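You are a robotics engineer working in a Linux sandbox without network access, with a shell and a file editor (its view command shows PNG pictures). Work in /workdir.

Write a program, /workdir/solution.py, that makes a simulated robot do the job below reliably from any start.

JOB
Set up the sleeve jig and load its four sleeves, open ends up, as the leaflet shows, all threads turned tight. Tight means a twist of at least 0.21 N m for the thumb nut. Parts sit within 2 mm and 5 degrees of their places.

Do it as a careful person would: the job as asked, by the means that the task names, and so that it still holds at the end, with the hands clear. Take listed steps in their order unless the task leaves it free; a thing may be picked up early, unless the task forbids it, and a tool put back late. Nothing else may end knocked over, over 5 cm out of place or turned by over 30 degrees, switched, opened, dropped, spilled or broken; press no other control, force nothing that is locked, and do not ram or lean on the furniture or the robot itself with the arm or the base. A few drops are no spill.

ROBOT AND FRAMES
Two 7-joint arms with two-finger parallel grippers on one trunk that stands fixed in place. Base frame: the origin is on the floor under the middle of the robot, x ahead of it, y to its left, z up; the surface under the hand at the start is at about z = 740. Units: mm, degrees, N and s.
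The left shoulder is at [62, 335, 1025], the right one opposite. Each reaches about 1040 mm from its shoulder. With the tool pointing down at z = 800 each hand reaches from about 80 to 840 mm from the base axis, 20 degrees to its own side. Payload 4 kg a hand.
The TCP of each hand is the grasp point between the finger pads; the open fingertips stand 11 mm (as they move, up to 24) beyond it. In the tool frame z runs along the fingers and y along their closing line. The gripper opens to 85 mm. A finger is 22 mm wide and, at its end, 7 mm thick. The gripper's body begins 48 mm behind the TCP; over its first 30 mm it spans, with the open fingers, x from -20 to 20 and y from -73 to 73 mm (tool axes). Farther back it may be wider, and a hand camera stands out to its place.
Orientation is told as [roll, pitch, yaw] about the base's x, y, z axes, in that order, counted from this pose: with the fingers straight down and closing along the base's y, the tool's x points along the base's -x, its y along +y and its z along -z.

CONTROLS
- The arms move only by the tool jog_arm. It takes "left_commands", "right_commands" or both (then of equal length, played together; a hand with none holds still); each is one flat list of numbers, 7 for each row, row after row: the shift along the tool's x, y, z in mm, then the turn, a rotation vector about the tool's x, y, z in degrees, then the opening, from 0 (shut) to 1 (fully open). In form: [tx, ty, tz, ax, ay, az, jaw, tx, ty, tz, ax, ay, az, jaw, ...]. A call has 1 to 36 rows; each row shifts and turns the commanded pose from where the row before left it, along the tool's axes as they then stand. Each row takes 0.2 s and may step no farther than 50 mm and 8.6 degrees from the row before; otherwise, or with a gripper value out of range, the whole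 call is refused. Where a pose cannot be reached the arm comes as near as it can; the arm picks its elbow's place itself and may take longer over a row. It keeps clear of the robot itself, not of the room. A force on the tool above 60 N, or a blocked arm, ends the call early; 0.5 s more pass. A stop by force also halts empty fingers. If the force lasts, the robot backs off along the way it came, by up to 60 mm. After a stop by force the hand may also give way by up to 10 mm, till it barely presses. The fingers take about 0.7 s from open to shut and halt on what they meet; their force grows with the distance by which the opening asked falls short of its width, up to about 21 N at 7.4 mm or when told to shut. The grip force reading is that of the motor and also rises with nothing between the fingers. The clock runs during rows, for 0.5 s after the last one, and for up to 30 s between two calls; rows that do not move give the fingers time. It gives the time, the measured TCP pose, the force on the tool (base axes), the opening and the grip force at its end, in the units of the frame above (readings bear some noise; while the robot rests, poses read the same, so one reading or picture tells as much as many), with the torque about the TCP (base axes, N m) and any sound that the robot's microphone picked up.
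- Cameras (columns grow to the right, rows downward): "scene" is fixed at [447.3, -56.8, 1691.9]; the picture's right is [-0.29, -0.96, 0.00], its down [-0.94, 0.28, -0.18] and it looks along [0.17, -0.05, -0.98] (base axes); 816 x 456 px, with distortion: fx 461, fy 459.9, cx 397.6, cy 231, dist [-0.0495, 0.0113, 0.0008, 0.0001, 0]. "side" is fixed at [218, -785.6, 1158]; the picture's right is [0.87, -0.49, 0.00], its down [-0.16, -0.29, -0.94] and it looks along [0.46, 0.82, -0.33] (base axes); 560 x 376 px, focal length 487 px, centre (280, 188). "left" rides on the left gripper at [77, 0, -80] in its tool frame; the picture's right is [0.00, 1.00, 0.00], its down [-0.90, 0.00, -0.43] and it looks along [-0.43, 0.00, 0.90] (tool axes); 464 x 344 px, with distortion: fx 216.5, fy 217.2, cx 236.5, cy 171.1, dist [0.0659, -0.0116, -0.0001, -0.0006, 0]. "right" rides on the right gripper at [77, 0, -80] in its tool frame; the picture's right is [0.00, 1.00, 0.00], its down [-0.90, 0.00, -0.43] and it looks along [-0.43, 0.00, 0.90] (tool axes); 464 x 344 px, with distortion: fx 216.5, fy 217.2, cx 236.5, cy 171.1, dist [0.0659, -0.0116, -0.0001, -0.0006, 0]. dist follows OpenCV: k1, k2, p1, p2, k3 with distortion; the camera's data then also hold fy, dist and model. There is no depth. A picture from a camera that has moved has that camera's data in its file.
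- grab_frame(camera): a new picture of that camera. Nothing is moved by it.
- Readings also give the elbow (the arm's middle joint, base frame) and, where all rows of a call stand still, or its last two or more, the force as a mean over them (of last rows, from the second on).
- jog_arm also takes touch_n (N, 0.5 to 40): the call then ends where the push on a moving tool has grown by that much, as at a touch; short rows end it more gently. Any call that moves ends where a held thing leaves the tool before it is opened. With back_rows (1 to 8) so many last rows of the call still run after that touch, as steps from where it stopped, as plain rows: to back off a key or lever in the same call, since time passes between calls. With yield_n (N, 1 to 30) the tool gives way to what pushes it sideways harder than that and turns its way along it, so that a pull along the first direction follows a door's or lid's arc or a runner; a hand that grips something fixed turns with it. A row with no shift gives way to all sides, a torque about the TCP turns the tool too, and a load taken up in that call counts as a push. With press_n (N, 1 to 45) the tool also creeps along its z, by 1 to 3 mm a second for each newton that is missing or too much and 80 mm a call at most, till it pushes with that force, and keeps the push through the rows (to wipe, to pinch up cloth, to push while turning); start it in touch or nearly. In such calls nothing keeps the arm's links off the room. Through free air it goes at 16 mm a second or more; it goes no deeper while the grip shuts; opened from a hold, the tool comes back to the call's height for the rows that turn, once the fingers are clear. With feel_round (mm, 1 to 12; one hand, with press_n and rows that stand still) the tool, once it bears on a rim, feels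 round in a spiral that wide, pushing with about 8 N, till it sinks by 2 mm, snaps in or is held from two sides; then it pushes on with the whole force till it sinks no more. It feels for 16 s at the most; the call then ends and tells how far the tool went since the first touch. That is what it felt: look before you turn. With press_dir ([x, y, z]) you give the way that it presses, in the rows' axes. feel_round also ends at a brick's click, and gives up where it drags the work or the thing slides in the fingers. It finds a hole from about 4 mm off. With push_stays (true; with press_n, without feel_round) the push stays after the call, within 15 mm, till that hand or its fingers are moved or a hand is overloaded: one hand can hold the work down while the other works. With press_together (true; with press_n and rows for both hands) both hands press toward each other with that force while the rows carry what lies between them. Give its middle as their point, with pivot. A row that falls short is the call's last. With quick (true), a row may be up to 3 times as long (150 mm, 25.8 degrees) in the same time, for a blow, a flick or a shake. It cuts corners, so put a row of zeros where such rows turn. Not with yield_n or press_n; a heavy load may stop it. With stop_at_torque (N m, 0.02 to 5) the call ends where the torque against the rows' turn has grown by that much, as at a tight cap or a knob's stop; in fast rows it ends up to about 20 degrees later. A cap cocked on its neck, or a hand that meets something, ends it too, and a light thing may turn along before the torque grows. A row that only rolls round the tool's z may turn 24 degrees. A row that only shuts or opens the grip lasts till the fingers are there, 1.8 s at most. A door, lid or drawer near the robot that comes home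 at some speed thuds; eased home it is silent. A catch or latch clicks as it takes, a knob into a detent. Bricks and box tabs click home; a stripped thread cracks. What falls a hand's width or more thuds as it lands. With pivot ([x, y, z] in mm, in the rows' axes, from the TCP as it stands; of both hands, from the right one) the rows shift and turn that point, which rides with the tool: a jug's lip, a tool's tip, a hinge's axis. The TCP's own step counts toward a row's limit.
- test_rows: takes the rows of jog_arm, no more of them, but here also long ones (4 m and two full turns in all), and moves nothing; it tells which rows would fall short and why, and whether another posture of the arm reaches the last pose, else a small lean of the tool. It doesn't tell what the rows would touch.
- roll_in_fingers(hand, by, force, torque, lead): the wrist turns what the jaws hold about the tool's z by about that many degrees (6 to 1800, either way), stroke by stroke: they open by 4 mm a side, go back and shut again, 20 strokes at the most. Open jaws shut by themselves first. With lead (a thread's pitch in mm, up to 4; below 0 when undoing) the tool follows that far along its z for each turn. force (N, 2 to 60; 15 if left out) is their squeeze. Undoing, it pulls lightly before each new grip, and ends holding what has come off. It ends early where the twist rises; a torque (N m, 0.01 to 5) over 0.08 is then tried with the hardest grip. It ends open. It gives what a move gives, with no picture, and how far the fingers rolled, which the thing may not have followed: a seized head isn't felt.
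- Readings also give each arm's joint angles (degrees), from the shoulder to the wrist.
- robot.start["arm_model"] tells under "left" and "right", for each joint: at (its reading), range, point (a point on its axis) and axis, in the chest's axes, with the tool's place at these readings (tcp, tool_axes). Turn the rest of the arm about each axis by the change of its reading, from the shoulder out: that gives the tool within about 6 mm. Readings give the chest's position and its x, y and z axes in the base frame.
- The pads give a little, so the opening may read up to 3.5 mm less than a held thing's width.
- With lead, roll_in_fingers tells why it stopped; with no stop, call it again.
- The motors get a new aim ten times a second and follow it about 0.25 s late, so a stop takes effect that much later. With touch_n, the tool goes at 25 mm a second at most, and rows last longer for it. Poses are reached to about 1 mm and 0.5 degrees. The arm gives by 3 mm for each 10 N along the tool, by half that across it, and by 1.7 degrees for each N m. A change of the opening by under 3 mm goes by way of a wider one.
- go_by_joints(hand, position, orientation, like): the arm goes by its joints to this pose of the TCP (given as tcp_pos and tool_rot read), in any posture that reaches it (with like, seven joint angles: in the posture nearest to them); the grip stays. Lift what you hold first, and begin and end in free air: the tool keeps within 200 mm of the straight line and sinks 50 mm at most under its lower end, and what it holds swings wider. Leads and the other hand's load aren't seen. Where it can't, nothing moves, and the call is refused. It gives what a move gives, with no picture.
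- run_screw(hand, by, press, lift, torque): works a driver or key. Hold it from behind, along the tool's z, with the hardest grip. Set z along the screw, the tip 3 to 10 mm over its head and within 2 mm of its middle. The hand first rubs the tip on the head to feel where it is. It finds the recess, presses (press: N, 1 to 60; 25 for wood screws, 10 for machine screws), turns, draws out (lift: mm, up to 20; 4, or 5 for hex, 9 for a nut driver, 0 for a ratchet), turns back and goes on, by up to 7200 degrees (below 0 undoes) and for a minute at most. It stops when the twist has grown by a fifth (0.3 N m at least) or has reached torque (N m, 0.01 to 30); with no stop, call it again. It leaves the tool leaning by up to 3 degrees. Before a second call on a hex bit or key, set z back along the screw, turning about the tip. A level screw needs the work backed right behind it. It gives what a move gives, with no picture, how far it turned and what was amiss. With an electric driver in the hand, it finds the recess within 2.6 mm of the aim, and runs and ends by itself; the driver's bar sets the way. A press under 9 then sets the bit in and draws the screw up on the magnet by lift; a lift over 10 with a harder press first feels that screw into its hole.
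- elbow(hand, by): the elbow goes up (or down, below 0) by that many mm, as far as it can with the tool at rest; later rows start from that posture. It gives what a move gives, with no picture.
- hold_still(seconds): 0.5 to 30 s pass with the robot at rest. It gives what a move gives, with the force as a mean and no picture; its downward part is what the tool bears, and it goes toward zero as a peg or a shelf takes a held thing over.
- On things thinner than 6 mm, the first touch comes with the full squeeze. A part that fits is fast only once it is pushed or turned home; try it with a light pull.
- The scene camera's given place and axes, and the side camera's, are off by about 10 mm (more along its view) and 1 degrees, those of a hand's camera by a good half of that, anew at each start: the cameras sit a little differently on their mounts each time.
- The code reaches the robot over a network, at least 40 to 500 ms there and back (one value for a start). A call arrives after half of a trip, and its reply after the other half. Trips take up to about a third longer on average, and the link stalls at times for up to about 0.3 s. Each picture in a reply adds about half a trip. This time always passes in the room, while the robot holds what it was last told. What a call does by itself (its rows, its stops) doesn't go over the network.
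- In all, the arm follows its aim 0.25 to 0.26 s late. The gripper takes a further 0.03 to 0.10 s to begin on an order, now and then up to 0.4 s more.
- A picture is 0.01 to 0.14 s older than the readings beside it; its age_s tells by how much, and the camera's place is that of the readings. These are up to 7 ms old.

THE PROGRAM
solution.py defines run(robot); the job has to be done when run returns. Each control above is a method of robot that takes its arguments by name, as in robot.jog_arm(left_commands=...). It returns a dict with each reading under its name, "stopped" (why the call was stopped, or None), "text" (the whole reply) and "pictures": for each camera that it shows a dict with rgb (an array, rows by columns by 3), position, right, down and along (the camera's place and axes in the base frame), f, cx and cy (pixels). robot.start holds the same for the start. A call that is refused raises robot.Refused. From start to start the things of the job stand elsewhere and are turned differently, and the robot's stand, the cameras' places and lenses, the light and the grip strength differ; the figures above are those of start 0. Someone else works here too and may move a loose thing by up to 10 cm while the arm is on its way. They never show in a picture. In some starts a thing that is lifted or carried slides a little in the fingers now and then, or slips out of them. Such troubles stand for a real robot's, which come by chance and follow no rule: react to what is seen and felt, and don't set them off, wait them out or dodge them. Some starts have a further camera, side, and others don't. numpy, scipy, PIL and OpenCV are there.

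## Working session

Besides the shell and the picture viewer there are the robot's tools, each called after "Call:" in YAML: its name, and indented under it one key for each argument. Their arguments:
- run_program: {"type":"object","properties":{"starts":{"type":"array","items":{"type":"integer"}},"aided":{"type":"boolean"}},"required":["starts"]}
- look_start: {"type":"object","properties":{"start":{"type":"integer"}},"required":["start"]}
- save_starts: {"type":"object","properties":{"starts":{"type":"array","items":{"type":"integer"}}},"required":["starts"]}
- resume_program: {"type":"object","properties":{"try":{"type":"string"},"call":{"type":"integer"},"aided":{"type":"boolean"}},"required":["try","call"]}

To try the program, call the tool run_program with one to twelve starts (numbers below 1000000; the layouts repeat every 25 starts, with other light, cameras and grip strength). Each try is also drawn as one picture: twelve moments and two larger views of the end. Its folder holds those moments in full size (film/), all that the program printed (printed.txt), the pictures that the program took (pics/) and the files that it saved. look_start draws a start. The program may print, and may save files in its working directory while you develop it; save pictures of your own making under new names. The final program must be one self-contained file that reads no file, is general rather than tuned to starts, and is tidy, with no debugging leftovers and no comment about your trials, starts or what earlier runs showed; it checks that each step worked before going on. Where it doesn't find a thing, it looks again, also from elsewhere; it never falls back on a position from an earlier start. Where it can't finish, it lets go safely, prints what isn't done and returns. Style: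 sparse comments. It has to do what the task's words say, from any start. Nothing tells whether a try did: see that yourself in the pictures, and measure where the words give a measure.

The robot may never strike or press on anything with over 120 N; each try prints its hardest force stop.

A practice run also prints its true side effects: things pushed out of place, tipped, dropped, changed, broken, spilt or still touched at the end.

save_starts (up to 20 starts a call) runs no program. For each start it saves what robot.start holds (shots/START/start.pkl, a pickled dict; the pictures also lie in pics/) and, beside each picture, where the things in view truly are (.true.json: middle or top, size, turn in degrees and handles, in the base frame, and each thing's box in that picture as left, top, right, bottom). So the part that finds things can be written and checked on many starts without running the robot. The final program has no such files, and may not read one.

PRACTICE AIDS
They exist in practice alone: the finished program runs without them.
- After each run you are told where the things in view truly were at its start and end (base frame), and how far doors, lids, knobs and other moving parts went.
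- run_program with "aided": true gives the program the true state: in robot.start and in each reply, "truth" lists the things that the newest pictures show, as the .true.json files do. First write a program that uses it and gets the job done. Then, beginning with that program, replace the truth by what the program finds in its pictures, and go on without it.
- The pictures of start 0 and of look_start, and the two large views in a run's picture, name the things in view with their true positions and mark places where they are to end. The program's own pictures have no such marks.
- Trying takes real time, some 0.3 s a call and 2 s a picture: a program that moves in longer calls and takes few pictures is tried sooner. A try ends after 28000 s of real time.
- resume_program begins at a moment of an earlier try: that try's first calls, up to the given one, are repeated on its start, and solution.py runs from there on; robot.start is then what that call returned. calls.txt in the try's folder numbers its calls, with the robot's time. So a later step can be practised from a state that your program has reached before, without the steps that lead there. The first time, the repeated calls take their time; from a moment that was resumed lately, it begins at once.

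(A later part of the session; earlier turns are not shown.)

```bash
cd /workdir; sed -n 1,330p dev/p5_job.py
```

```text
class Workplace:
    """What is known of the bench, and how the hands move and look about on it."""

    def __init__(self, robot):
        self.hands = self.right, self.left = Hand(robot, "right"), Hand(robot, "left")
        self.jig = self.holder = self.leaflet = self.chart = None
        self.fixed, self.loose = [], []
        self.upset = False
        self.steps = [[Slot(NESTS[colour], y, POCKET_FLOOR, 0, 0, 38) for y, colour, _ in STATIONS],
                      [Slot(BRIDGE, 0, POST_SHOULDER, STUD_TOP, 0, 28)],
                      [Slot(NUT, y, BRIDGE_TOP, STUD_TOP, BRIDGE_TOP, 4) for y in POSTS],
                      [Slot(SLEEVES[metal], y, NEST_FLOOR, BRIDGE_TOP, BRIDGE_TOP, 50) for y, _, metal in STATIONS]]
        self.slots = sum(self.steps, [])

    @property
    def bench(self):
        return self.jig.pos[2] + BENCH

    def things(self):
        return self.loose + [slot.thing for slot in self.slots if slot.thing]

    def solids(self, but=None):
        return self.fixed + [thing for thing in self.things() if thing is not but]

    def missing(self, kind):
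        return sum(slot.kind is kind for slot in self.slots) > sum(thing.kind is kind for thing in self.things())

    def route(self, hand, goal):
        """The lowest way to the goal that keeps the hand and its load clear of everything."""
        start, solids = hand.aim, self.solids()
        if not solids:
            return [goal]
        cloud = hand_cloud(round(max(hand.jaw, hand.opening)))
        if hand.load:
            cloud = np.vstack([cloud, hand.load.pose(hand.load.kind.surface)])

        def room(pose):
            return gaps(pose(cloud), solids, 20.0).min()
        ends = [(pose.pos, room(pose)) for pose in (start, goal)]

        def shortfall(pose):
            return min([11.0 if hand.load else 16.0] + [gap - 1.5 + 0.1 * norm(pose.pos - end) for end, gap in ends]) - room(pose)
        best = (np.inf, None)
        for back, rise, swerve in itertools.product((0, 90), (0, 15, 35, 55, 90, 140), (0, -85, 85) if hand.load else (0,)):
            first, last = (pose + (max(start.pos[2], goal.pos[2]) + rise - pose.pos[2]) * Z + -back * X for pose in (start, goal))
            via = [start, *map(hand.within_reach, (first, last + swerve * X, last)), goal]
            goals = [pose for before, pose in zip(via, via[1:-1]) if min(norm(pose.pos - p.pos) for p in (before, goal)) > 3]
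            for goals in [[goal]] * (best[1] is None) + [goals + [goal]]:
                worst = -np.inf
                for pose in hand.course(goals, 16):
                    worst = max(worst, shortfall(pose)) if worst < best[0] else worst
                best = min(best, (worst, goals), key=lambda option: option[0])
                if best[0] <= 0:
                    return goals
        if best[0] > 9:
            raise Setback("there is no clear way for the hand")
        return best[1]

    def park(self, hand):
        rest = Pose([330, 430 * hand.side, 1000], tool_rot(90 * hand.side))
        if not hand.parked and not hand.cramped:
            with reported():
                hand.move(*self.route(hand, rest))
        if hand.cramped:
            straight_wrist = tool_rot(yaw_and_lean(hand.aim.rot)[0], 35 * cross(hand.outward(rest.pos), Z))
            with reported():
                hand.move(*self.route(hand, hand.within_reach(Pose(rest.pos, straight_wrist))))
            if hand.pose.pos[2] > rest.pos[2] - 60:
                with reported():
                    hand.untangle(rest)
        hand.parked = norm(hand.pose.pos - rest.pos) < 60
        if not hand.parked:
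            raise Setback(f"the {hand.name} hand could not be drawn back")

    def travel(self, hand, goal):
        self.park(self.left if hand is self.right else self.right)
        if hand.cramped and not hand.load:
            self.park(hand)
        hand.parked = False
        hand.move(*self.route(hand, goal))

    def look_from(self, hand, pose):
        self.travel(hand, hand.within_reach(pose))
        return hand.look()

    def look_down(self, hand, place, yaw=90):
        hand.jaw = 85.0
        return self.look_from(hand, Pose(place, tool_rot(hand.side * yaw)))

    def stances(self, hand, point, directions):
        """(direction, tool pose) for those directions from which the camera gets a clear, close look at the point."""
        solids = [solid for solid in self.solids() if solid.distance(point) > 0]
        for direction in directions:
            for distance in (135, 170, 210, 260):
                tool = hand.peering(point, direction, distance)
                if hand.reaches(tool) and gaps(tool(hand_cloud(85)), self.solids(), 20.0).min() > 14:
                    if not hidden(point + 12 * direction, tool(hand.eye), solids):
                        yield direction, tool
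                    break

    def look_round(self, point, count):
        """Close views of the point from sides that are well apart, with the hand that took them."""
        directions = [turn(yaw * Z) @ turn(slope * Y) @ Z for slope in (48, 26) for yaw in range(0, 360, 30)]
        options = {hand: list(self.stances(hand, point, directions)) for hand in self.hands}
        hand = max(self.hands, key=lambda hand: (min(len(options[hand]), count), len(options[hand]) - 5 * hand.handicap))
        chosen = options[hand][:1]
        while len(chosen) < min(count, len(options[hand])):
            chosen.append(max(options[hand], key=lambda option: min(angle(option[0], other) for other, _ in chosen)))
        hand.jaw = 85.0
        tools = sorted((tool for _, tool in chosen), key=hand.winding, reverse=hand.winding(hand.aim) > 160)
        return hand, [self.look_from(hand, tool) for tool in tools]

    def find_jig(self):
        """Gets the jig's rough pose; returns the hand that saw it and its view."""
        places = ((560, -60, 1020), (560, -280, 1020), (520, 120, 1020), (420, -100, 1060), (640, -200, 1040))
        for hand, place in itertools.product(self.hands, places):
            view = self.look_down(hand, place)
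            self.jig = spot_jig(view, SURFACE - BENCH)
            if self.jig:
                self.lay_out(self.jig @ Pose(HOLDER), self.jig @ Pose([170, 0, BENCH]))
                return hand, view
        raise Setback("the jig was not found")

    def lay_out(self, holder, leaflet_edge):
        self.holder, self.leaflet = holder, leaflet_solid(leaflet_edge)
        self.fixed = fixtures(self.jig, holder) + [self.leaflet, leaflet_solid(self.jig @ Pose([170, -570, BENCH]))]

    def calibrate(self, hand, views, jig_known):
        """Adds views of the jig from several sides, and works out the camera's mount and, if need be, the jig's pose."""
        stances = ((200, 10), (110, 24), (20, 0), (20, 24)) if hand is self.right else ((200, 20), (110, 28), (25, 20))
        views.append(self.look_down(hand, self.jig([-20, 195 + 25 * hand.side, 215])))
        for extra, needed in ((stances, 0.62), (((150, 20), (60, 22), (240, 15)), 0.3)):
            for winding, lean in extra:
                rot = hand.facing(self.jig.pos, winding, lean)
                views.append(self.look_from(hand, Pose(self.jig.pos - 125 * rot[:, 2], rot)))
            hand.mount, jig, agreement = calibrate(views, self.jig, jig_known)
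            _dbg('calibrated', hand.name, hand.mount, jig.pos, bearing(jig.rot[:, 0]), agreement)
            for view in views:
                view.remount(hand.mount)
            if agreement > needed:
                self.jig = jig
                return views
        raise Setback(f"the {hand.name} camera could not be calibrated on the jig")

    def get_bearings(self):
        finder, first_view = self.find_jig()
        views = []
        for hand in sorted(self.hands, key=lambda hand: hand.glare):
            views += self.calibrate(hand, [first_view] if hand is finder else [], jig_known=bool(views))
        holder_view = self.look_down(self.right, self.jig(HOLDER) + 140 * Z)
        views.append(holder_view)
        self.chart = Chart(views, self.jig.pos, self.bench + 3)
        holder, support = fit_holder([holder_view], self.jig)
        edge = spot_leaflet(self.chart, self.jig)
        _dbg('holder', self.jig.local(holder.pos), support, 'leaflet', edge and self.jig.local(edge.pos))
        self.lay_out(holder, edge or self.jig @ Pose([170, 0, BENCH]))
        self.read_holder(holder_view)
        self.take_stock(views)

    def read_holder(self, view):
        for hole in HOLDER_HOLES:
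            pose = self.holder @ Pose(hole + (HOLE_FLOOR + 32.5) * Z)
            kind = SLEEVES["copper" if filled([view], SLEEVES["copper"], pose) > 0.25 else "aluminium"]
            support = fit_near([view], kind, pose, 1)[1]
            _dbg('hole', kind.name, support, filled([view], SLEEVES["copper"], pose))
            needed = 0.1 if not self.upset else 0.38 if kind.colour == "aluminium" else 0.25
            if support > needed and self.is_new(pose.pos, kind):
                self.loose.append(Thing(kind, pose))

    def is_new(self, place, kind):
        return self.missing(kind) and all(thing.distance(place) > 6 for thing in self.things() if thing.kind is kind)

    def look_alikes(self, kind):
        """The hulls of known things that have about this part's colour."""
        alike = {"brass": ("brass", "copper"), "copper": ("copper", "brass", "red"), "aluminium": ("aluminium", "grey")}
        known = [thing for thing in self.things() if thing.kind.colour in alike.get(kind.colour, (kind.colour,))]
        return [solid.corners(2.5) for solid in known + (self.fixed[2:] if kind.colour == "aluminium" else [])]

    def suspects(self, view, kind):
        """Places at which the view shows an unaccounted patch of this part's colour."""
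        for place, ground in sightings(view.without(self.look_alikes(kind)), kind, self.fixed):
            mat = max(view.share("bench", place + ring(radius, 0, 24)[:, :3]) for radius in (25, 45, 70))
            if ground not in (self.leaflet, self.fixed[2], self.fixed[-1]) and (mat > 0.3 or self.fixed[1].distance(place) < 110):
                yield place

    def notice(self, views):
        """Forgets loose things whose places show bare bench, and adds missing ones that stand on it."""
        for view, thing in itertools.product(views, self.loose):
            if thing.kind.width > 10 and view.share("bench", thing.pose(0.6 * thing.kind.surface)) > 0.75 and thing in self.loose:
                _dbg('gone', thing.kind.name, thing.pose.pos)
                self.loose.remove(thing)
        kinds = [kind for kind in (*NESTS.values(), NUT) if self.missing(kind) and not self.upset]
        found = [(*fit_standing(view, kind, place, self.bench), kind, view.camera.pos) for view in views for kind in kinds
                 for place in self.suspects(view, kind)]
        for score, pose, kind, eye in sorted(found, key=lambda fit: -fit[0]):
            if score > 0.33 and self.is_new(pose.pos, kind) and not hidden(pose(kind.height / 2 * Z), eye, self.solids()):
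                _dbg('noticed', kind.name, pose.pos, score)
                self.loose.append(Thing(kind, pose))

    def take_stock(self, views):
        self.notice(views)
        if self.missing(BRIDGE) and len(views) > 1:
            for score, pose in spot_bridge(views, self.jig, self.leaflet, self.solids(), self.upset and len(views) < 6):
                _dbg('bridge', pose.pos, turn_of(pose.rot), score, _truth(BRIDGE, pose))
                if score > 0.4:
                    return self.book(Thing(BRIDGE, pose))

    def book(self, thing):
        """Notes a part as loose, unless it is the bridge or a nut that sits on the studs."""
        tolerance = [5, 5, 12] if thing.kind is NUT else 2.5
        for slot in self.slots:
            if slot.kind is thing.kind and slot.kind in (NUT, BRIDGE) and not slot.thing:
                if norm((self.jig.local(thing.pose.pos) - slot.seat.pos) / tolerance) < 1:
                    slot.thing = thing
                    return
        self.loose.append(thing)

    def inspect(self, kind, place):
        """Finds out from all round how a part rests near this place, and which is its open end."""
        def clear(view, point):
            others = [thing for thing in self.things() if thing.kind.width == kind.width]
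            return view.past(self.solids(), point).without(thing.corners(1.5) for thing in others)
        hand, views = self.look_round(place, 3)
        cleared = [clear(view, place) for view in views]
        score, pose = fit_round(cleared, kind, place, self.solids(), self.look_alikes(kind))
        if score < 0.18 and kind.colour == "aluminium" and len(views) > 1:
            score, pose = fit_by_edges(cleared, kind, place, self.solids())
        _dbg('inspected', kind.name, place, pose.pos, pose.axis, score, _truth(kind, pose))
        if score < 0.18:
            return
        if kind is not NUT:
            views = [clear(view, pose.pos) for view in views]
            for end in (pose, pose.turned(180 * X)):
                if end.axis[2] > -0.4 and abs(open_end_lead(views, kind, pose)) < 1.6:
                    face = end(kind.height / 2 * Z)
                    toward = [unit(turn(yaw * Z) @ end.axis + rise * Z) for rise in (0.55, 0.9) for yaw in (0, 25, -25)]
                    tools = [tool for _, tool in self.stances(hand, face, toward)]
                    for tool in sorted(tools, key=lambda tool: round(norm(tool(hand.eye) - face)))[:1]:
                        views.append(clear(self.look_from(hand, tool), face))
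            if open_end_lead(views, kind, pose) < 0:
                pose = pose.turned(180 * X)
        _dbg('rests', pose.pos, pose.axis, _truth(kind, pose))
        self.book(Thing(kind, pose))

    def search_for(self, kind, hint):
        """Looks over the bench, beginning at the hint, until no part of this kind is missing."""
        lookouts = [(self.right, -20, 120, 90), (self.right, -20, -110, 90), (self.right, -120, -380, 60), (self.right, 30, -60, 180),
                    (self.right, -150, -60, 20), (self.right, 60, 60, 10), (self.right, 40, -280, 0), (self.left, -20, 200, 90),
                    (self.left, 30, 200, 170), (self.left, -150, 200, 20), (self.left, -20, 0, 90), (self.left, 60, 300, 10)]
        if hint is not None:
            x, y, _ = self.jig.local(hint)
            hand = min(self.hands, key=lambda hand: hand.handicap)
            lookouts[:0] = [(hand, min(x, 60), y, 90), (hand, min(x, 60), y, 200)]
        if kind in SLEEVES.values():
            self.read_holder(self.look_down(self.right, self.holder.pos + 140 * Z))
        views, tried = [], []
        for hand, x, y, yaw in lookouts:
            if not self.missing(kind):
                return
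            views.append(self.look_down(hand, self.jig([x, y, 190]), yaw))
            self.take_stock(views)
            places = list(self.suspects(views[-1], kind))[:2] if kind is not BRIDGE else []
            if kind.colour == "aluminium" and len(views) in (2, 7):
                places += [self.holder.pos + 25 * Z] if len(views) == 2 else list(self.jig(grid([0], [-100, 0, 100], [20])))
            for place in places:
                if self.missing(kind) and all(norm(place - other) > 25 for other in tried):
                    tried.append(place)
                    self.inspect(kind, place)

    def examine(self, thing, view):
        """Corrects a loose thing's pose from a close view."""
        kind = thing.kind
        needed = 0.15 if kind in SLEEVES.values() else 0.3
        clear = view.past(self.solids(thing), thing.pose.pos)
        ground = put_down([thing.pose.pos], self.solids(thing))[0, 2]
        if kind is BRIDGE:
            poses = [thing.pose.nudged(np.r_[0, 0, 0, 0, 0, yaw]) for yaw in steps(6, 1.5)]
            across = unit(cross(thing.pose.rot[:, 1], Z))
            _, pose = search([view], kind.outline, poses, grid(steps(15, 1.5), steps(108, 3)) @ [across, thing.pose.rot[:, 1]])
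            pose, support = refine([view], kind.outline, pose, [3, 3, 0.7, 1, 1, 2], pose.rot)
        elif abs(thing.pose.axis[2]) > 0.99 and ground > lowest(kind, thing.pose) + 8:
            pose, support = refine([view], kind.outline, thing.pose, [0.5, 0.5, 0.2, 0.7, 0.7, 0], floor=ground)
            needed = 0.15
        else:
            pose, support = fit_near([clear], kind, thing.pose, 9)
        _dbg('examined', kind.name, pose.pos, pose.axis, support, filled([clear], kind, pose), _truth(kind, pose))
        if support < needed or filled([clear], kind, pose) < 0.2:
            self.loose.remove(thing)
            raise Setback(f"the {kind.name} is not as it was seen")
        thing.pose = pose
        self.notice([view])


class Job(Workplace):
    APPROACH = 65.0
    THREAD_LEAD = 1.25
    ROUNDS, ATTEMPTS = 3, 4

    def __init__(self, robot):
        super().__init__(robot)
        self.hint, self.failed_grips, self.awkward = None, [], []

    def suits(self, slot, load, tool, leeway=1.0):
        """Whether a part that is held like this can be seated by this tool pose."""
        askew = (slot.kind is NUT and abs(load.pose.pos[0]) > 2.2) or (slot.kind is BRIDGE and abs(load.pose.axis[1]) > 0.12)
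        return not askew and lean_of(tool) < leeway * slot.max_lean and lowest_fingertip(tool, 0) > self.jig.pos[2] + slot.rim - 1

    def ways_in(self, hand, slot, load):
        """The tool poses in which the hand can seat its load."""
        return [tool for tool in seatings(self.jig @ slot.seat, load) if self.suits(slot, load, tool)
                and hand.reaches(tool + slot.depth * Z) and hand.reaches(tool + (slot.depth + 34) * Z)]

    def detour(self, hand, slot, load):
        """The cost of the setting down and gripping anew that this hold would call for."""
        if self.ways_in(hand, slot, load):
            return 0
        return 150 if slot.kind is BRIDGE else 150 + 2.4 * best_rest(load, -6.0) + 0.3 * best_rest(load, 0.0)

    def cheapest_grip(self, slot, options, limit=np.inf):
        """Of the (cost, thing, tool pose, width) options, the best within the limit: (hand, thing, tool pose, width, opening)."""
        best, detours = (limit, None), {}
        for (cost, thing, tool, span), hand in itertools.product(sorted(options, key=lambda option: option[0]), self.hands):
            if cost > best[0]:
                break
            if not hand.reaches(tool):
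                continue
            load = held(thing, tool, span)
            key = (hand.name, *np.round(load.pose.axis, 2), *np.round(load.pose.pos))
```

```bash
cd /workdir; sed -n 331,646p dev/p5_job.py
```

```text
            if key not in detours:
                detours[key] = self.detour(hand, slot, load)
            cost += detours[key] + 12 * hand.handicap + 0.04 * abs(hand.winding(tool) - hand.winding(hand.aim))
            cost += 0.01 * norm(tool.pos - hand.aim.pos) + sum(
                80 * (norm(tool.pos - other.pos) < 15 and norm(turn_of(tool.rot @ other.rot.T)) < 25) for other in self.failed_grips)
            for spare, extra in ((18, 0), (11, 12), (6, 30)):
                if cost + extra < best[0]:
                    opening = round(span + spare)
                    sweep = np.vstack([tool(hand_cloud(opening) - back * Z) for back in (0, 22, 44, self.APPROACH)])
                    total = cost + extra + crowding(sweep, self.solids(thing))
                    best = min(best, (total, (hand, thing, tool, span, opening)), key=lambda option: option[0])
        _dbg('cost', best[0]) if limit == np.inf else None
        return best[1]

    def plan_grip(self, slot):
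        options = []
        for thing in self.loose:
            if thing.kind is slot.kind:
                in_the_way = thing.kind in NESTS.values() and self.fixed[1].distance(flat(thing.pose.pos) + self.bench * Z) < 0.1
                urgency = 600 * in_the_way + 0.3 * self.jig.local(thing.pose.pos)[1]
                options += [(cost - urgency, thing, tool, span) for tool, span, cost in grasps(thing)]
        grip = self.cheapest_grip(slot, options)
        thing = grip[1] if grip else next(thing for thing in self.loose if thing.kind is slot.kind)
        misses = [tool for tool in self.failed_grips if thing.distance(tool.pos) < 35]
        if grip is None or len(misses) > 2:
            self.hint, self.upset = thing.pose.pos, True
            self.failed_grips = [tool for tool in self.failed_grips if tool not in misses]
            if misses or any(norm(thing.pose.pos - place) < 8 for place in self.awkward):
                with reported():
                    self.dislodge(thing)
            self.loose.remove(thing)
            self.awkward.append(thing.pose.pos)
            raise Setback(f"the {slot.kind.name} could not be gripped where it was")
        _dbg('grip plan', grip[0].name, grip[2].pos, *yaw_and_lean(grip[2].rot), grip[3:], 'slant', angle(held(*grip[1:4]).pose.axis, -Z))
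        return grip

    def pick(self, slot):
        for _ in range(3):
            hand, thing, tool, span, opening = self.plan_grip(slot)
            hand.jaw, before, self.hint = opening, thing.pose, thing.pose.pos
            self.failed_grips.append(tool)
            self.examine(thing, self.look_from(hand, tool + -self.APPROACH * tool.axis))
            self.failed_grips.pop()
            tool = thing.pose @ before.inverse() @ tool
            if norm(thing.pose.pos - before.pos) < 6 and crowding(tool(hand_cloud(opening)), self.solids(thing)) < np.inf:
                break
        else:
            raise Setback(f"the {slot.kind.name} keeps changing its place")
        self.failed_grips.append(tool)
        hand.move(tool + -32 * tool.axis)
        self.loose.remove(thing)
        if not hand.feel(tool, 5):
            hand.settle(tool, 0.9)
        elif norm(hand.pose.pos - tool.pos) > 3:
            raise Setback(f"the fingers met something beside the {slot.kind.name}")
        hand.shut()
        if not (6 < hand.opening < 35 if slot.kind is BRIDGE else -3.5 < hand.opening - span < 3):
            raise Setback(f"the fingers missed the {slot.kind.name}")
        self.failed_grips.pop()
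        hand.load = held(thing, hand.pose, hand.opening)
        hand.move(hand.aim + 40 * Z, step=12)
        return hand

    def roomiest(self, hand, tools, but=None):
        cloud = hand_cloud(round(hand.opening + 9))
        costs = [crowding(tool(cloud), self.solids(but)) + 0.05 * abs(hand.winding(tool) - hand.winding(hand.aim))
                 + 0.5 * lean_of(tool) + 0.1 * max(0, norm(hand.to_wrist(tool)) - 650) for tool in tools]
        return tools[np.argmin(costs)] if min(costs, default=np.inf) < np.inf else None

    def let_go(self, hand):
        hand.open(min(hand.opening + 9, 85))
        hand.move(hand.aim + 55 * unit(Z - hand.aim.axis), step=20)

    def clearings(self, kind):
        """Places on bare bench, the best for setting this part down first."""
        places = self.jig(grid(np.arange(-220, 61, 28), np.arange(-280, 400, 28), [BENCH]))
        area = (grid(steps(30, 10), steps(160, 20), [0]) if kind is BRIDGE
                else np.vstack([ring(radius, 0, 12)[:, :3] for radius in (12, 32, 52)]))
        room = [min(gaps(place + area + 5 * Z, self.solids()[1:], 45.0)) if self.chart.is_bare(place + area) else -np.inf
                for place in places]
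        costs = 0.12 * norm(places - [500, 0, self.bench]) - room
        return [places[i] for i in np.argsort(costs) if room[i] > -20]

    def set_aside(self, hand, slot):
        """Puts the held part on the bench, as nearly upright as this hold allows."""
        load, kind = hand.load, hand.load.kind
        hand.measure_load(15)
        tilt = best_rest(load, -6.0)

        def erectable(pose):
            thing = Thing(kind, pose)
            return self.cheapest_grip(slot, [(cost, thing, tool, span) for tool, span, cost in grasps(thing, (36, 42, 48))], 330)
        for place in self.clearings(kind)[:40]:
            spots = [resting(kind, place, tilt, yaw) for yaw in range(0, 360, 180 if kind is BRIDGE else 20 if tilt == 90 else 360)]
            tools = [(tool, self.bench + 1 - headroom(tool, hand.opening))
                     for spot in spots if tilt != 90 or erectable(spot) for tool in seatings(spot, load)]
            tool = self.roomiest(hand, [tool + max(lift, 0) * Z for tool, lift in tools if lift < 7.5 and hand.reaches(tool)])
            if tool:
                _dbg('set aside', tilt, place, *yaw_and_lean(tool.rot))
                self.travel(hand, tool + 22 * Z)
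                hand.feel(tool + -4 * Z, 2.5, 3)
                pose = tool @ load.pose
                self.let_go(hand)
                self.loose.append(Thing(kind, resting(kind, place, 0) if kind is BRIDGE else pose + (self.bench - lowest(kind, pose)) * Z))
                return
        raise Setback(f"there is no room to set the {kind.name} down")

    def dislodge(self, thing):
        """Sets the shut fingertips on a part that cannot be gripped and draws it into the open."""
        body, cloud = thing.pose(thing.kind.surface), hand_cloud(0)
        middle = body[norm(body - thing.pose.pos) < 45]
        walls = [solid for solid in self.solids(thing) if solid.top > body[:, 2].min() + 4]
        top, best = flat(thing.pose.pos) + middle[:, 2].max() * Z, (np.inf, None)
        tightest = min(gaps(body, walls, 25.0).min(), 0) - 1
        for way in map(heading, range(0, 360, 20)) if tightest > -6 else ():
            free = itertools.takewhile(lambda step: gaps(body + step * way, walls, 25.0).min() > tightest, range(0, 45, 3))
            room, reach = max((gaps(middle + step * way, walls, 25.0).min(), step) for step in free)
            pull = (reach + 4) * way
            for hand, yaw, lean, offset in itertools.product(self.hands, range(0, 360, 45), (0, 25), (-3, 3, 9)):
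                rot = tool_rot(bearing(way) + yaw, lean * cross(Z, way))
                tool = gripping(top + offset * way, rot[:, 1], rot[:, 2], 0, top[2])
                cost = lean + 2 * abs(offset + 3) + 12 * hand.handicap + 0.5 * reach - 8 * room
                if reach and cost < best[0] and hand.reaches(tool) and hand.reaches(tool + pull):
                    cost += crowding(np.vstack([tool(cloud) + step for step in (20 * Z, 0, pull / 2, pull)]), self.solids(thing))
                    best = min(best, (cost, (hand, tool, pull)), key=lambda option: option[0])
        if best[1] is None:
            raise Setback(f"the {thing.kind.name} cannot be drawn into the open")
        hand, tool, pull = best[1]
        _dbg('dislodge', hand.name, tool.pos, *yaw_and_lean(tool.rot), pull, best[0])
        hand.shut()
        self.travel(hand, tool + 25 * Z)
        hand.feel(tool + -3 * Z, 2, 3)
        hand.move(hand.aim + -1.2 * Z)
        hand.feel(hand.aim + pull, 14)
        hand.move(hand.aim + 40 * Z, step=20)

    def sight(self, hand, slot):
        """Measures the held part and its seat on the way down; returns the tool pose that joins them."""
        before = hand.load.pose
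        view = hand.measure_load(-20)
        covers = [thing.corners(1) for thing in [Thing(slot.kind, hand.pose @ hand.load.pose)] + self.things()
                  if thing.pose.pos[2] > self.jig.pos[2] + 10]
        jig, agreement = refine([view.without(covers)], jig_outline, self.jig, [0.7, 0.7, 0.1, 0, 0, 0.1])
        seat = (jig if agreement > 0.4 else self.jig) @ slot.seat
        _dbg('held', slot.kind.name, hand.load.pose.pos - before.pos, turn_of(hand.load.pose.rot @ before.rot.T),
             _truth(slot.kind, hand.pose @ hand.load.pose), 'jig', jig.pos - self.jig.pos, bearing(jig.rot[:, 0]), agreement)
        tool = nearest_seating(seat, hand.load, hand.aim)
        blocked = crowding(tool(hand_cloud(round(hand.opening))) + 2 * Z, self.solids()) == np.inf
        if blocked or not self.suits(slot, hand.load, tool, 1.12):
            raise Setback(f"the {slot.kind.name} has slid too far in the fingers")
        return tool

    def push_down(self, hand, slot, tool):
        """Lowers the part until it bears; True if it has then gone most of the way in."""
        gap, slack = np.inf, slot.depth + 1 if slot.kind is NUT else 2.0
        for force in (5, 9, 12, 12):
            hand.feel(hand.aim + (tool.pos[2] - 5 - hand.aim.pos[2]) * Z, force, 3)
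            before, gap = gap, hand.pose.pos[2] - tool.pos[2]
            _dbg('gap', gap, hand.force)
            if gap < slack or gap > before - 0.5:
                break
        return gap < max(slack, slot.depth / 3)

    def seat(self, hand, slot, tool):
        self.travel(hand, tool + (slot.depth + 34) * Z)
        for attempt in range(3):
            tool = self.sight(hand, slot)
            above = tool + (slot.depth + 3) * Z
            hand.move(above)
            hand.settle(above)
            if self.push_down(hand, slot, tool):
                return
            if slot.kind is BRIDGE or attempt:
                hand.wiggle(1.0 + 0.4 * attempt) if slot.kind is BRIDGE else hand.feel_for_hole(4)
                if self.push_down(hand, slot, tool):
                    return
            hand.move(hand.aim + (above.pos[2] + 31 - hand.aim.pos[2]) * Z, step=8)
        raise Setback(f"the {slot} does not go in")

    def holds_square(self, hand):
        """Whether the fingers hold a nut on its stud so that they can follow it all the way down."""
        return 6 < lowest_fingertip(hand.pose, hand.opening) - self.jig.pos[2] - BRIDGE_TOP < 12 and lean_of(hand.pose) < 2.5

    def take_hold_on_stud(self, slot):
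        """Grips a thumb nut that already sits on its stud."""
        load = Thing(NUT, Pose([0, 0, tip_length(NUT.width) + 0.5], TOOL_DOWN))
        for hand in sorted(self.hands, key=lambda hand: hand.handicap):
            tool = self.roomiest(hand, self.ways_in(hand, slot, load), slot.thing)
            if tool:
                hand.jaw = NUT.width + 16
                self.travel(hand, tool + 30 * Z)
                hand.feel(tool, 5)
                hand.settle(tool)
                return hand
        raise Setback(f"the {slot} is out of reach")

    def tighten(self, hand, slot):
        for _ in range(6):
            rolled = hand.screw(self.THREAD_LEAD, 0.32)
            hand.shut()
            if abs(hand.opening - NUT.width) > 4:
                self.lose_track(slot)
                raise Setback("the thumb nut has left its stud")
            tight = hand.resists(0.26)
            _dbg('rolled', rolled, hand.pose.pos, tight, hand.torque * 100)
            if tight:
                return
        self.lose_track(slot)
        raise Setback("the thumb nut does not get tight")

    def judge(self, hand, slot, views):
        """Whether the views show the part in its seat, and how open its upper end looks."""
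        kind, seat, rim = slot.kind, self.jig @ slot.seat, self.jig.pos[2] + slot.rim - 1
        top = seat((kind.height / 2 - 3) * Z)
        views = [view.past(self.solids(slot.thing), top) for view in views] if kind is not BRIDGE else views
        _, pose = search(views, kind.outline, [seat], grid([0], [0], np.arange(-9, 25)), rim)
        play = 1.2 if kind in SLEEVES.values() else 0.4
        pose, support = refine(views, kind.outline, pose, [play, play, 3, play, play, 0.1], floor=rim)
        shown = pose(0.8 * kind.surface)
        colour = max(view.share(kind.colour, shown[shown[:, 2] > rim + 2]) for view in views)
        opening = openness(views, kind, pose) if kind not in (BRIDGE, NUT) else 1.0
        _dbg('seated?', slot, pose.pos - seat.pos, support, colour, 'open', opening, _truth(kind, pose))
        return support > 0.3 and colour > 0.3 and norm(pose.pos - seat.pos) < (5 if kind in SLEEVES.values() else 2.5), opening

    def lose_track(self, slot):
        slot.thing, self.hint, self.upset = None, self.jig(slot.seat.pos), True

    def confirm(self, hand, slot):
        """Books the slot as done if the part is seen in it, from here or else from round about."""
        seat = self.jig @ slot.seat
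        slot.thing = Thing(slot.kind, seat)
        seated, opening = self.judge(hand, slot, [hand.look()])
        if not seated or opening < 0.4:
            hand, views = self.look_round(seat(slot.kind.height / 2 * Z), 3)
            seated, opening = self.judge(hand, slot, views) if views else (seated, opening)
        if not seated:
            self.lose_track(slot)
            raise Setback(f"the {slot.kind.name} is not seated")
        if opening < 0:
            slot.thing = None
            self.loose.append(Thing(slot.kind, seat.turned(180 * X)))
            raise Setback(f"the {slot.kind.name} is upside down")
        slot.done = True

    def fill(self, slot):
        """One go at a slot: it is filled, or a part for it is put down better placed."""
        if not slot.thing and self.missing(slot.kind):
            self.search_for(slot.kind, self.hint)
        if slot.thing:
            hand = self.take_hold_on_stud(slot) if slot.kind is NUT else min(self.hands, key=lambda hand: hand.handicap)
        else:
            if not any(thing.kind is slot.kind for thing in self.loose):
                raise Setback(f"no {slot.kind.name} was found")
            hand = self.pick(slot)
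            tool = self.roomiest(hand, self.ways_in(hand, slot, hand.load))
            if tool is None:
                return self.set_aside(hand, slot)
            self.seat(hand, slot, tool)
            slot.thing = Thing(slot.kind, self.jig @ slot.seat)
            if slot.kind is NUT and not self.holds_square(hand):
                self.let_go(hand)
                hand = self.take_hold_on_stud(slot)
        if slot.kind is NUT:
            self.tighten(hand, slot)
        if hand.jaw == 0:
            self.let_go(hand)
        self.confirm(hand, slot)

    def recover(self, slot):
        """Leaves both hands empty and in free air."""
        for hand in self.hands:
            if hand.load:
                with reported():
                    hand.move(hand.aim + 20 * Z, step=10)
                    self.set_aside(hand, slot)
            if hand.load:
                with reported():
                    hand.feel(hand.aim + (self.bench - hand.aim.pos[2]) * Z, 3)
                hand.lost, hand.load = hand.load or hand.lost, None
            if hand.lost:
                self.hint, self.upset, hand.lost = (self.hint + hand.pose.pos) / 2, True, None
                if slot.kind is not NUT and norm(flat(hand.pose.pos - self.jig(slot.seat.pos))) < 30:
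                    slot.thing = Thing(slot.kind, self.jig @ slot.seat)
            if hand.pose.pos[2] < self.bench + 140:
                with reported():
                    hand.open(hand.jaw or min(hand.opening + 8, 85))
                    hand.move(hand.within_reach(hand.aim + 50 * unit(Z - hand.aim.axis)), step=20)

    def work_on(self, step):
        """Fills the slots of one step of the leaflet, coming back to those that did not work."""
        for _, slot, _ in itertools.product(range(self.ROUNDS), step, range(self.ATTEMPTS)):
            try:
                if not slot.done:
                    _dbg('-----', slot)
                    self.fill(slot)
            except Setback as setback:
                print(f"{slot}: {setback}")
                self.recover(slot)
        if not all(slot.done for slot in step):
            raise Setback("This step could not be finished.")

    def finish(self):
        for hand in self.hands:
            with reported():
                self.park(hand)
        undone = [str(slot) for slot in self.slots if not slot.done]
        print("Not done: " + "; ".join(undone) if undone else "The jig is set up and loaded.")


def run(robot):
    job = Job(robot)
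    with reported():
        job.get_bearings()
        for step in job.steps:
            job.work_on(step)
    job.finish()
```

```bash
cd /workdir; ls runs | tail -70 | tr '\n' ' '; echo; grep -h -E "holder \[|leaflet score" runs/01[0-6]_*/printed.txt runs/023_*/dbg.txt | cut -c1-130 | paste - - | cut -c1-160
```

```text
003_start8 004_start0 005_start0 006_start0 007_start1 007_start10 007_start14 007_start8 008_start0 008_start1 009_start22 009_start4 010_start5 010_start8 011_start16 011_start33 012_start41 012_start58 013_start31 013_start43 013_start44 013_start49 014_start27 014_start28 014_start32 014_start34 014_start36 014_start37 014_start38 014_start40 014_start42 014_start45 014_start46 014_start48 015_start27 015_start36 015_start38 015_start40 015_start45 015_start48 016_start50 016_start51 016_start52 016_start53 016_start54 016_start55 016_start56 016_start57 016_start59 016_start60 016_start61 016_start62 023_start1019 023_start1041 023_start1053 023_start11 023_start18 023_start51 023_start56 023_start6 
[25 70] holder [   9.7 -225.3  -19. ] 0.84 leaflet [220.   -0.2 -42. ]	[24 61] holder [  10.  -225.5  -18.9] 0.84 leaflet [216.    5.9 -42. ]
[24 66] holder [  10.6 -225.   -19. ] 0.88 leaflet [204.   10.2 -42. ]	[24 61] holder [  11.2 -224.4  -19.2] 0.79 leaflet [218.    4.7 -42. ]
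[24 60] holder [  10.7 -224.9  -19.1] 0.83 leaflet [204.   10.5 -42. ]	[24 63] holder [  10.5 -224.8  -19. ] 0.85 leaflet [218.    2.3 -42. ]
[30 86] holder [  10.5 -224.9  -19. ] 0.75 leaflet [197.9  28.4 -42. ]	[30 81] holder [  10.2 -224.9  -19. ] 0.77 leaflet [190.  -61.9 -42. ]
[24 60] holder [  10.3 -224.9  -19.1] 0.83 leaflet [200.  52. -42.]	[24 57] holder [  10.1 -225.   -18.9] 0.86 leaflet [208.  86. -42.]
[30 83] holder [  10.1 -224.8  -19. ] 0.77 leaflet [192.   -4.1 -42. ]	[24 64] holder [  11.2 -225.   -19. ] 0.84 leaflet [206.3 -97.4 -42. ]
[30 91] holder [  10.2 -225.1  -18.9] 0.78 leaflet [196.   -6.2 -42. ]	[24 58] holder [  10.1 -224.8  -19. ] 0.81 leaflet [220.  -2. -42.]
[24 56] holder [  10.3 -225.2  -19. ] 0.8 leaflet [210.   -9.9 -42. ]	[24 57] holder [   9.3 -225.1  -19. ] 0.77 leaflet [ 215.8 -106.4  -42. ]
[24 60] holder [  10.8 -225.2  -18.9] 0.82 leaflet [129.9 100.2 -42. ]	[24 56] holder [   9.5 -225.6  -19. ] 0.82 leaflet [212.  -16.6 -42. ]
[24 66] holder [  10.5 -224.8  -19. ] 0.87 leaflet [218.   -9.8 -42. ]	[30 81] holder [  10.2 -225.2  -18.9] 0.83 leaflet [ 154. -104.  -42.]
[24 60] holder [   9.4 -225.   -19.2] 0.83 leaflet [220.   -2.5 -42. ]	[24 61] holder [   9.7 -225.1  -18.9] 0.76 leaflet [220.   -0.5 -42. ]
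[30 91] leaflet score 0.92203295	[30 91] holder [  10.4 -224.9  -19. ] 0.77 leaflet [194.   -3.8 -42. ]
[24 60] leaflet score 0.89150465	[24 60] holder [  10.3 -225.   -19. ] 0.83 leaflet [212.   -9.8 -42. ]
[27 83] leaflet score 0.5936587	[27 83] holder [  10.1 -225.   -19.1] 0.84 leaflet [180.   61.9 -42. ]
[24 59] leaflet score 0.97753227	[24 59] holder [  10.3 -225.3  -19. ] 0.81 leaflet [214.  -18.1 -42. ]
[30 90] leaflet score 0.41936097	[30 90] holder [  10.1 -224.9  -19.1] 0.84 leaflet [194.  -58.1 -42. ]
[24 65] leaflet score 0.9339202	[24 65] holder [   9.7 -224.9  -19. ] 0.77 leaflet [222.   -2.3 -42. ]
[24 61] leaflet score 0.9268129	[24 61] holder [  10.7 -225.2  -19.2] 0.87 leaflet [212.    6.4 -42. ]
[24 62] leaflet score 0.96395177	[24 62] holder [  10.8 -224.9  -19.2] 0.86 leaflet [218.1 -47.7 -42. ]
[24 59] leaflet score 0.95519704	[24 59] holder [   9.9 -225.   -19.1] 0.87 leaflet [196.   -6.3 -42. ]
[24 73] leaflet score 0.9539394	[24 73] holder [  10.1 -225.3  -19.1] 0.81 leaflet [210.1 -97.8 -42. ]
[24 72] leaflet score 0.9446474	[24 72] holder [  10.  -224.9  -19.1] 0.85 leaflet [216.    9.9 -42. ]
[30 80] leaflet score 0.9394012	[30 80] holder [  10.4 -224.9  -19. ] 0.81 leaflet [222.   -1.8 -42. ]
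[34 103] leaflet score 0.75699276	[34 103] holder [  14.2 -226.6  -18.9] 0.44 leaflet [203.8  24.2 -42. ]
[24 59] leaflet score 0.71562445	[24 59] holder [  10.4 -224.8  -19.1] 0.84 leaflet [198.   -7.8 -42. ]
[24 60] leaflet score 0.9791428	[24 60] holder [  10.4 -224.8  -19. ] 0.86 leaflet [222.   -1.8 -42. ]
[24 59] leaflet score 0.97496885	[24 59] holder [  10.2 -225.2  -19.1] 0.84 leaflet [212. 106. -42.]
[24 61] leaflet score 0.8505021	[24 61] holder [  10.5 -225.1  -19.1] 0.85 leaflet [212.   -9.7 -42. ]
[24 63] leaflet score 0.9646175	[24 63] holder [  10. -225.  -19.] 0.81 leaflet [ 219.9 -108.2  -42. ]
[25 75] leaflet score 0.98514104	[25 75] holder [  10.7 -224.9  -18.9] 0.81 leaflet [199.9  50.3 -42. ]
[25 74] leaflet score 0.9272521	[25 74] holder [   9.8 -225.   -19.1] 0.78 leaflet [206.    8.1 -42. ]
[25 80] leaflet score 0.9671422	[25 80] holder [  10.7 -224.7  -19.1] 0.82 leaflet [ 208.2 -101.6  -42. ]
[25 69] leaflet score 0.8804311	[25 69] holder [   9.7 -225.   -19. ] 0.8 leaflet [212.   -4.3 -42. ]
[25 67] leaflet score 0.97246486	[25 67] holder [   9.6 -224.9  -19.1] 0.79 leaflet [194.  -64.1 -42. ]
[25 71] leaflet score 0.9625466	[25 71] holder [  10.3 -225.3  -19.2] 0.83 leaflet [218. -48. -42.]
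[35 114] leaflet score 0.61243653	[35 114] holder [  10.  -226.3  -18.8] 0.37 leaflet [202.   28.2 -42. ]
[25 71] leaflet score 0.9877986	[25 71] holder [  10.4 -225.3  -19.2] 0.85 leaflet [202.   24.2 -42. ]
```

```bash
cd /workdir; ls shots/1000 shots/1000/pics 2>/dev/null; cat shots/1000/pics/*scene*.true.json 2>/dev/null | head -c 3000; ls runs/023_*56*
```

```text
shots/1000:
pics
start.pkl

shots/1000/pics:
000_left.json
000_left.png
000_left.true.json
000_right.json
000_right.png
000_right.true.json
000_scene.json
000_scene.png
000_scene.true.json
000_side.json
000_side.png
000_side.true.json
{"time_s": 0.0, "things": [{"name": "blue nest", "centre": [694.0, -111.0, 753.0], "size": [22.0, 22.0, 26.0], "yaw": -33.0, "tilt": 0, "foot_top_z": [740.0, 766.0], "box": [359, 188, 371, 204]}, {"name": "aluminium sleeve", "centre": [593.0, -415.0, 778.0], "size": [8.0, 8.0, 65.0], "yaw": 90.0, "tilt": 0, "foot_top_z": [746.0, 811.0], "box": [528, 192, 538, 205]}, {"name": "red nest", "centre": [732.0, 42.0, 753.0], "size": [22.0, 22.0, 26.0], "yaw": -24.0, "tilt": 0, "foot_top_z": [740.0, 766.0], "box": [278, 190, 292, 205]}, {"name": "copper sleeve", "centre": [593.0, -375.0, 778.0], "size": [8.0, 8.0, 65.0], "yaw": 90.0, "tilt": 0, "foot_top_z": [746.0, 811.0], "box": [509, 197, 518, 210]}, {"name": "blue nest", "centre": [783.0, -158.0, 753.0], "size": [22.0, 22.0, 26.0], "yaw": 166.0, "tilt": 0, "foot_top_z": [740.0, 766.0], "box": [372, 143, 383, 159]}, {"name": "aluminium sleeve", "centre": [637.0, -375.0, 778.0], "size": [8.0, 8.0, 65.0], "yaw": 90.0, "tilt": 0, "foot_top_z": [746.0, 811.0], "box": [501, 177, 510, 189]}, {"name": "red nest", "centre": [583.0, 19.0, 753.0], "size": [22.0, 22.0, 26.0], "yaw": 153.0, "tilt": 0, "foot_top_z": [740.0, 766.0], "box": [306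, 258, 320, 273]}, {"name": "copper sleeve", "centre": [637.0, -415.0, 778.0], "size": [8.0, 8.0, 65.0], "yaw": 90.0, "tilt": 0, "foot_top_z": [746.0, 811.0], "box": [520, 171, 531, 184]}, {"name": "guide bridge", "centre": [740.0, -170.0, 759.0], "size": [288.0, 30.0, 10.0], "yaw": -90.0, "tilt": 0, "foot_top_z": [754.0, 764.0], "box": [316, 142, 460, 192]}, {"name": "thumb nut", "centre": [600.0, 114.0, 748.0], "size": [28.0, 28.0, 16.0], "yaw": 58.0, "tilt": 0, "foot_top_z": [740.0, 756.0], "box": [254, 263, 270, 279]}, {"name": "thumb nut", "centre": [413.0, -124.0, 748.0], "size": [28.0, 28.0, 16.0], "yaw": 79.0, "tilt": 0, "foot_top_z": [740.0, 756.0], "box": [404, 326, 419, 343]}]}calls.log
calls.txt
dbg.txt
film
film.png
log.pkl
pics
printed.txt
solution.py
```

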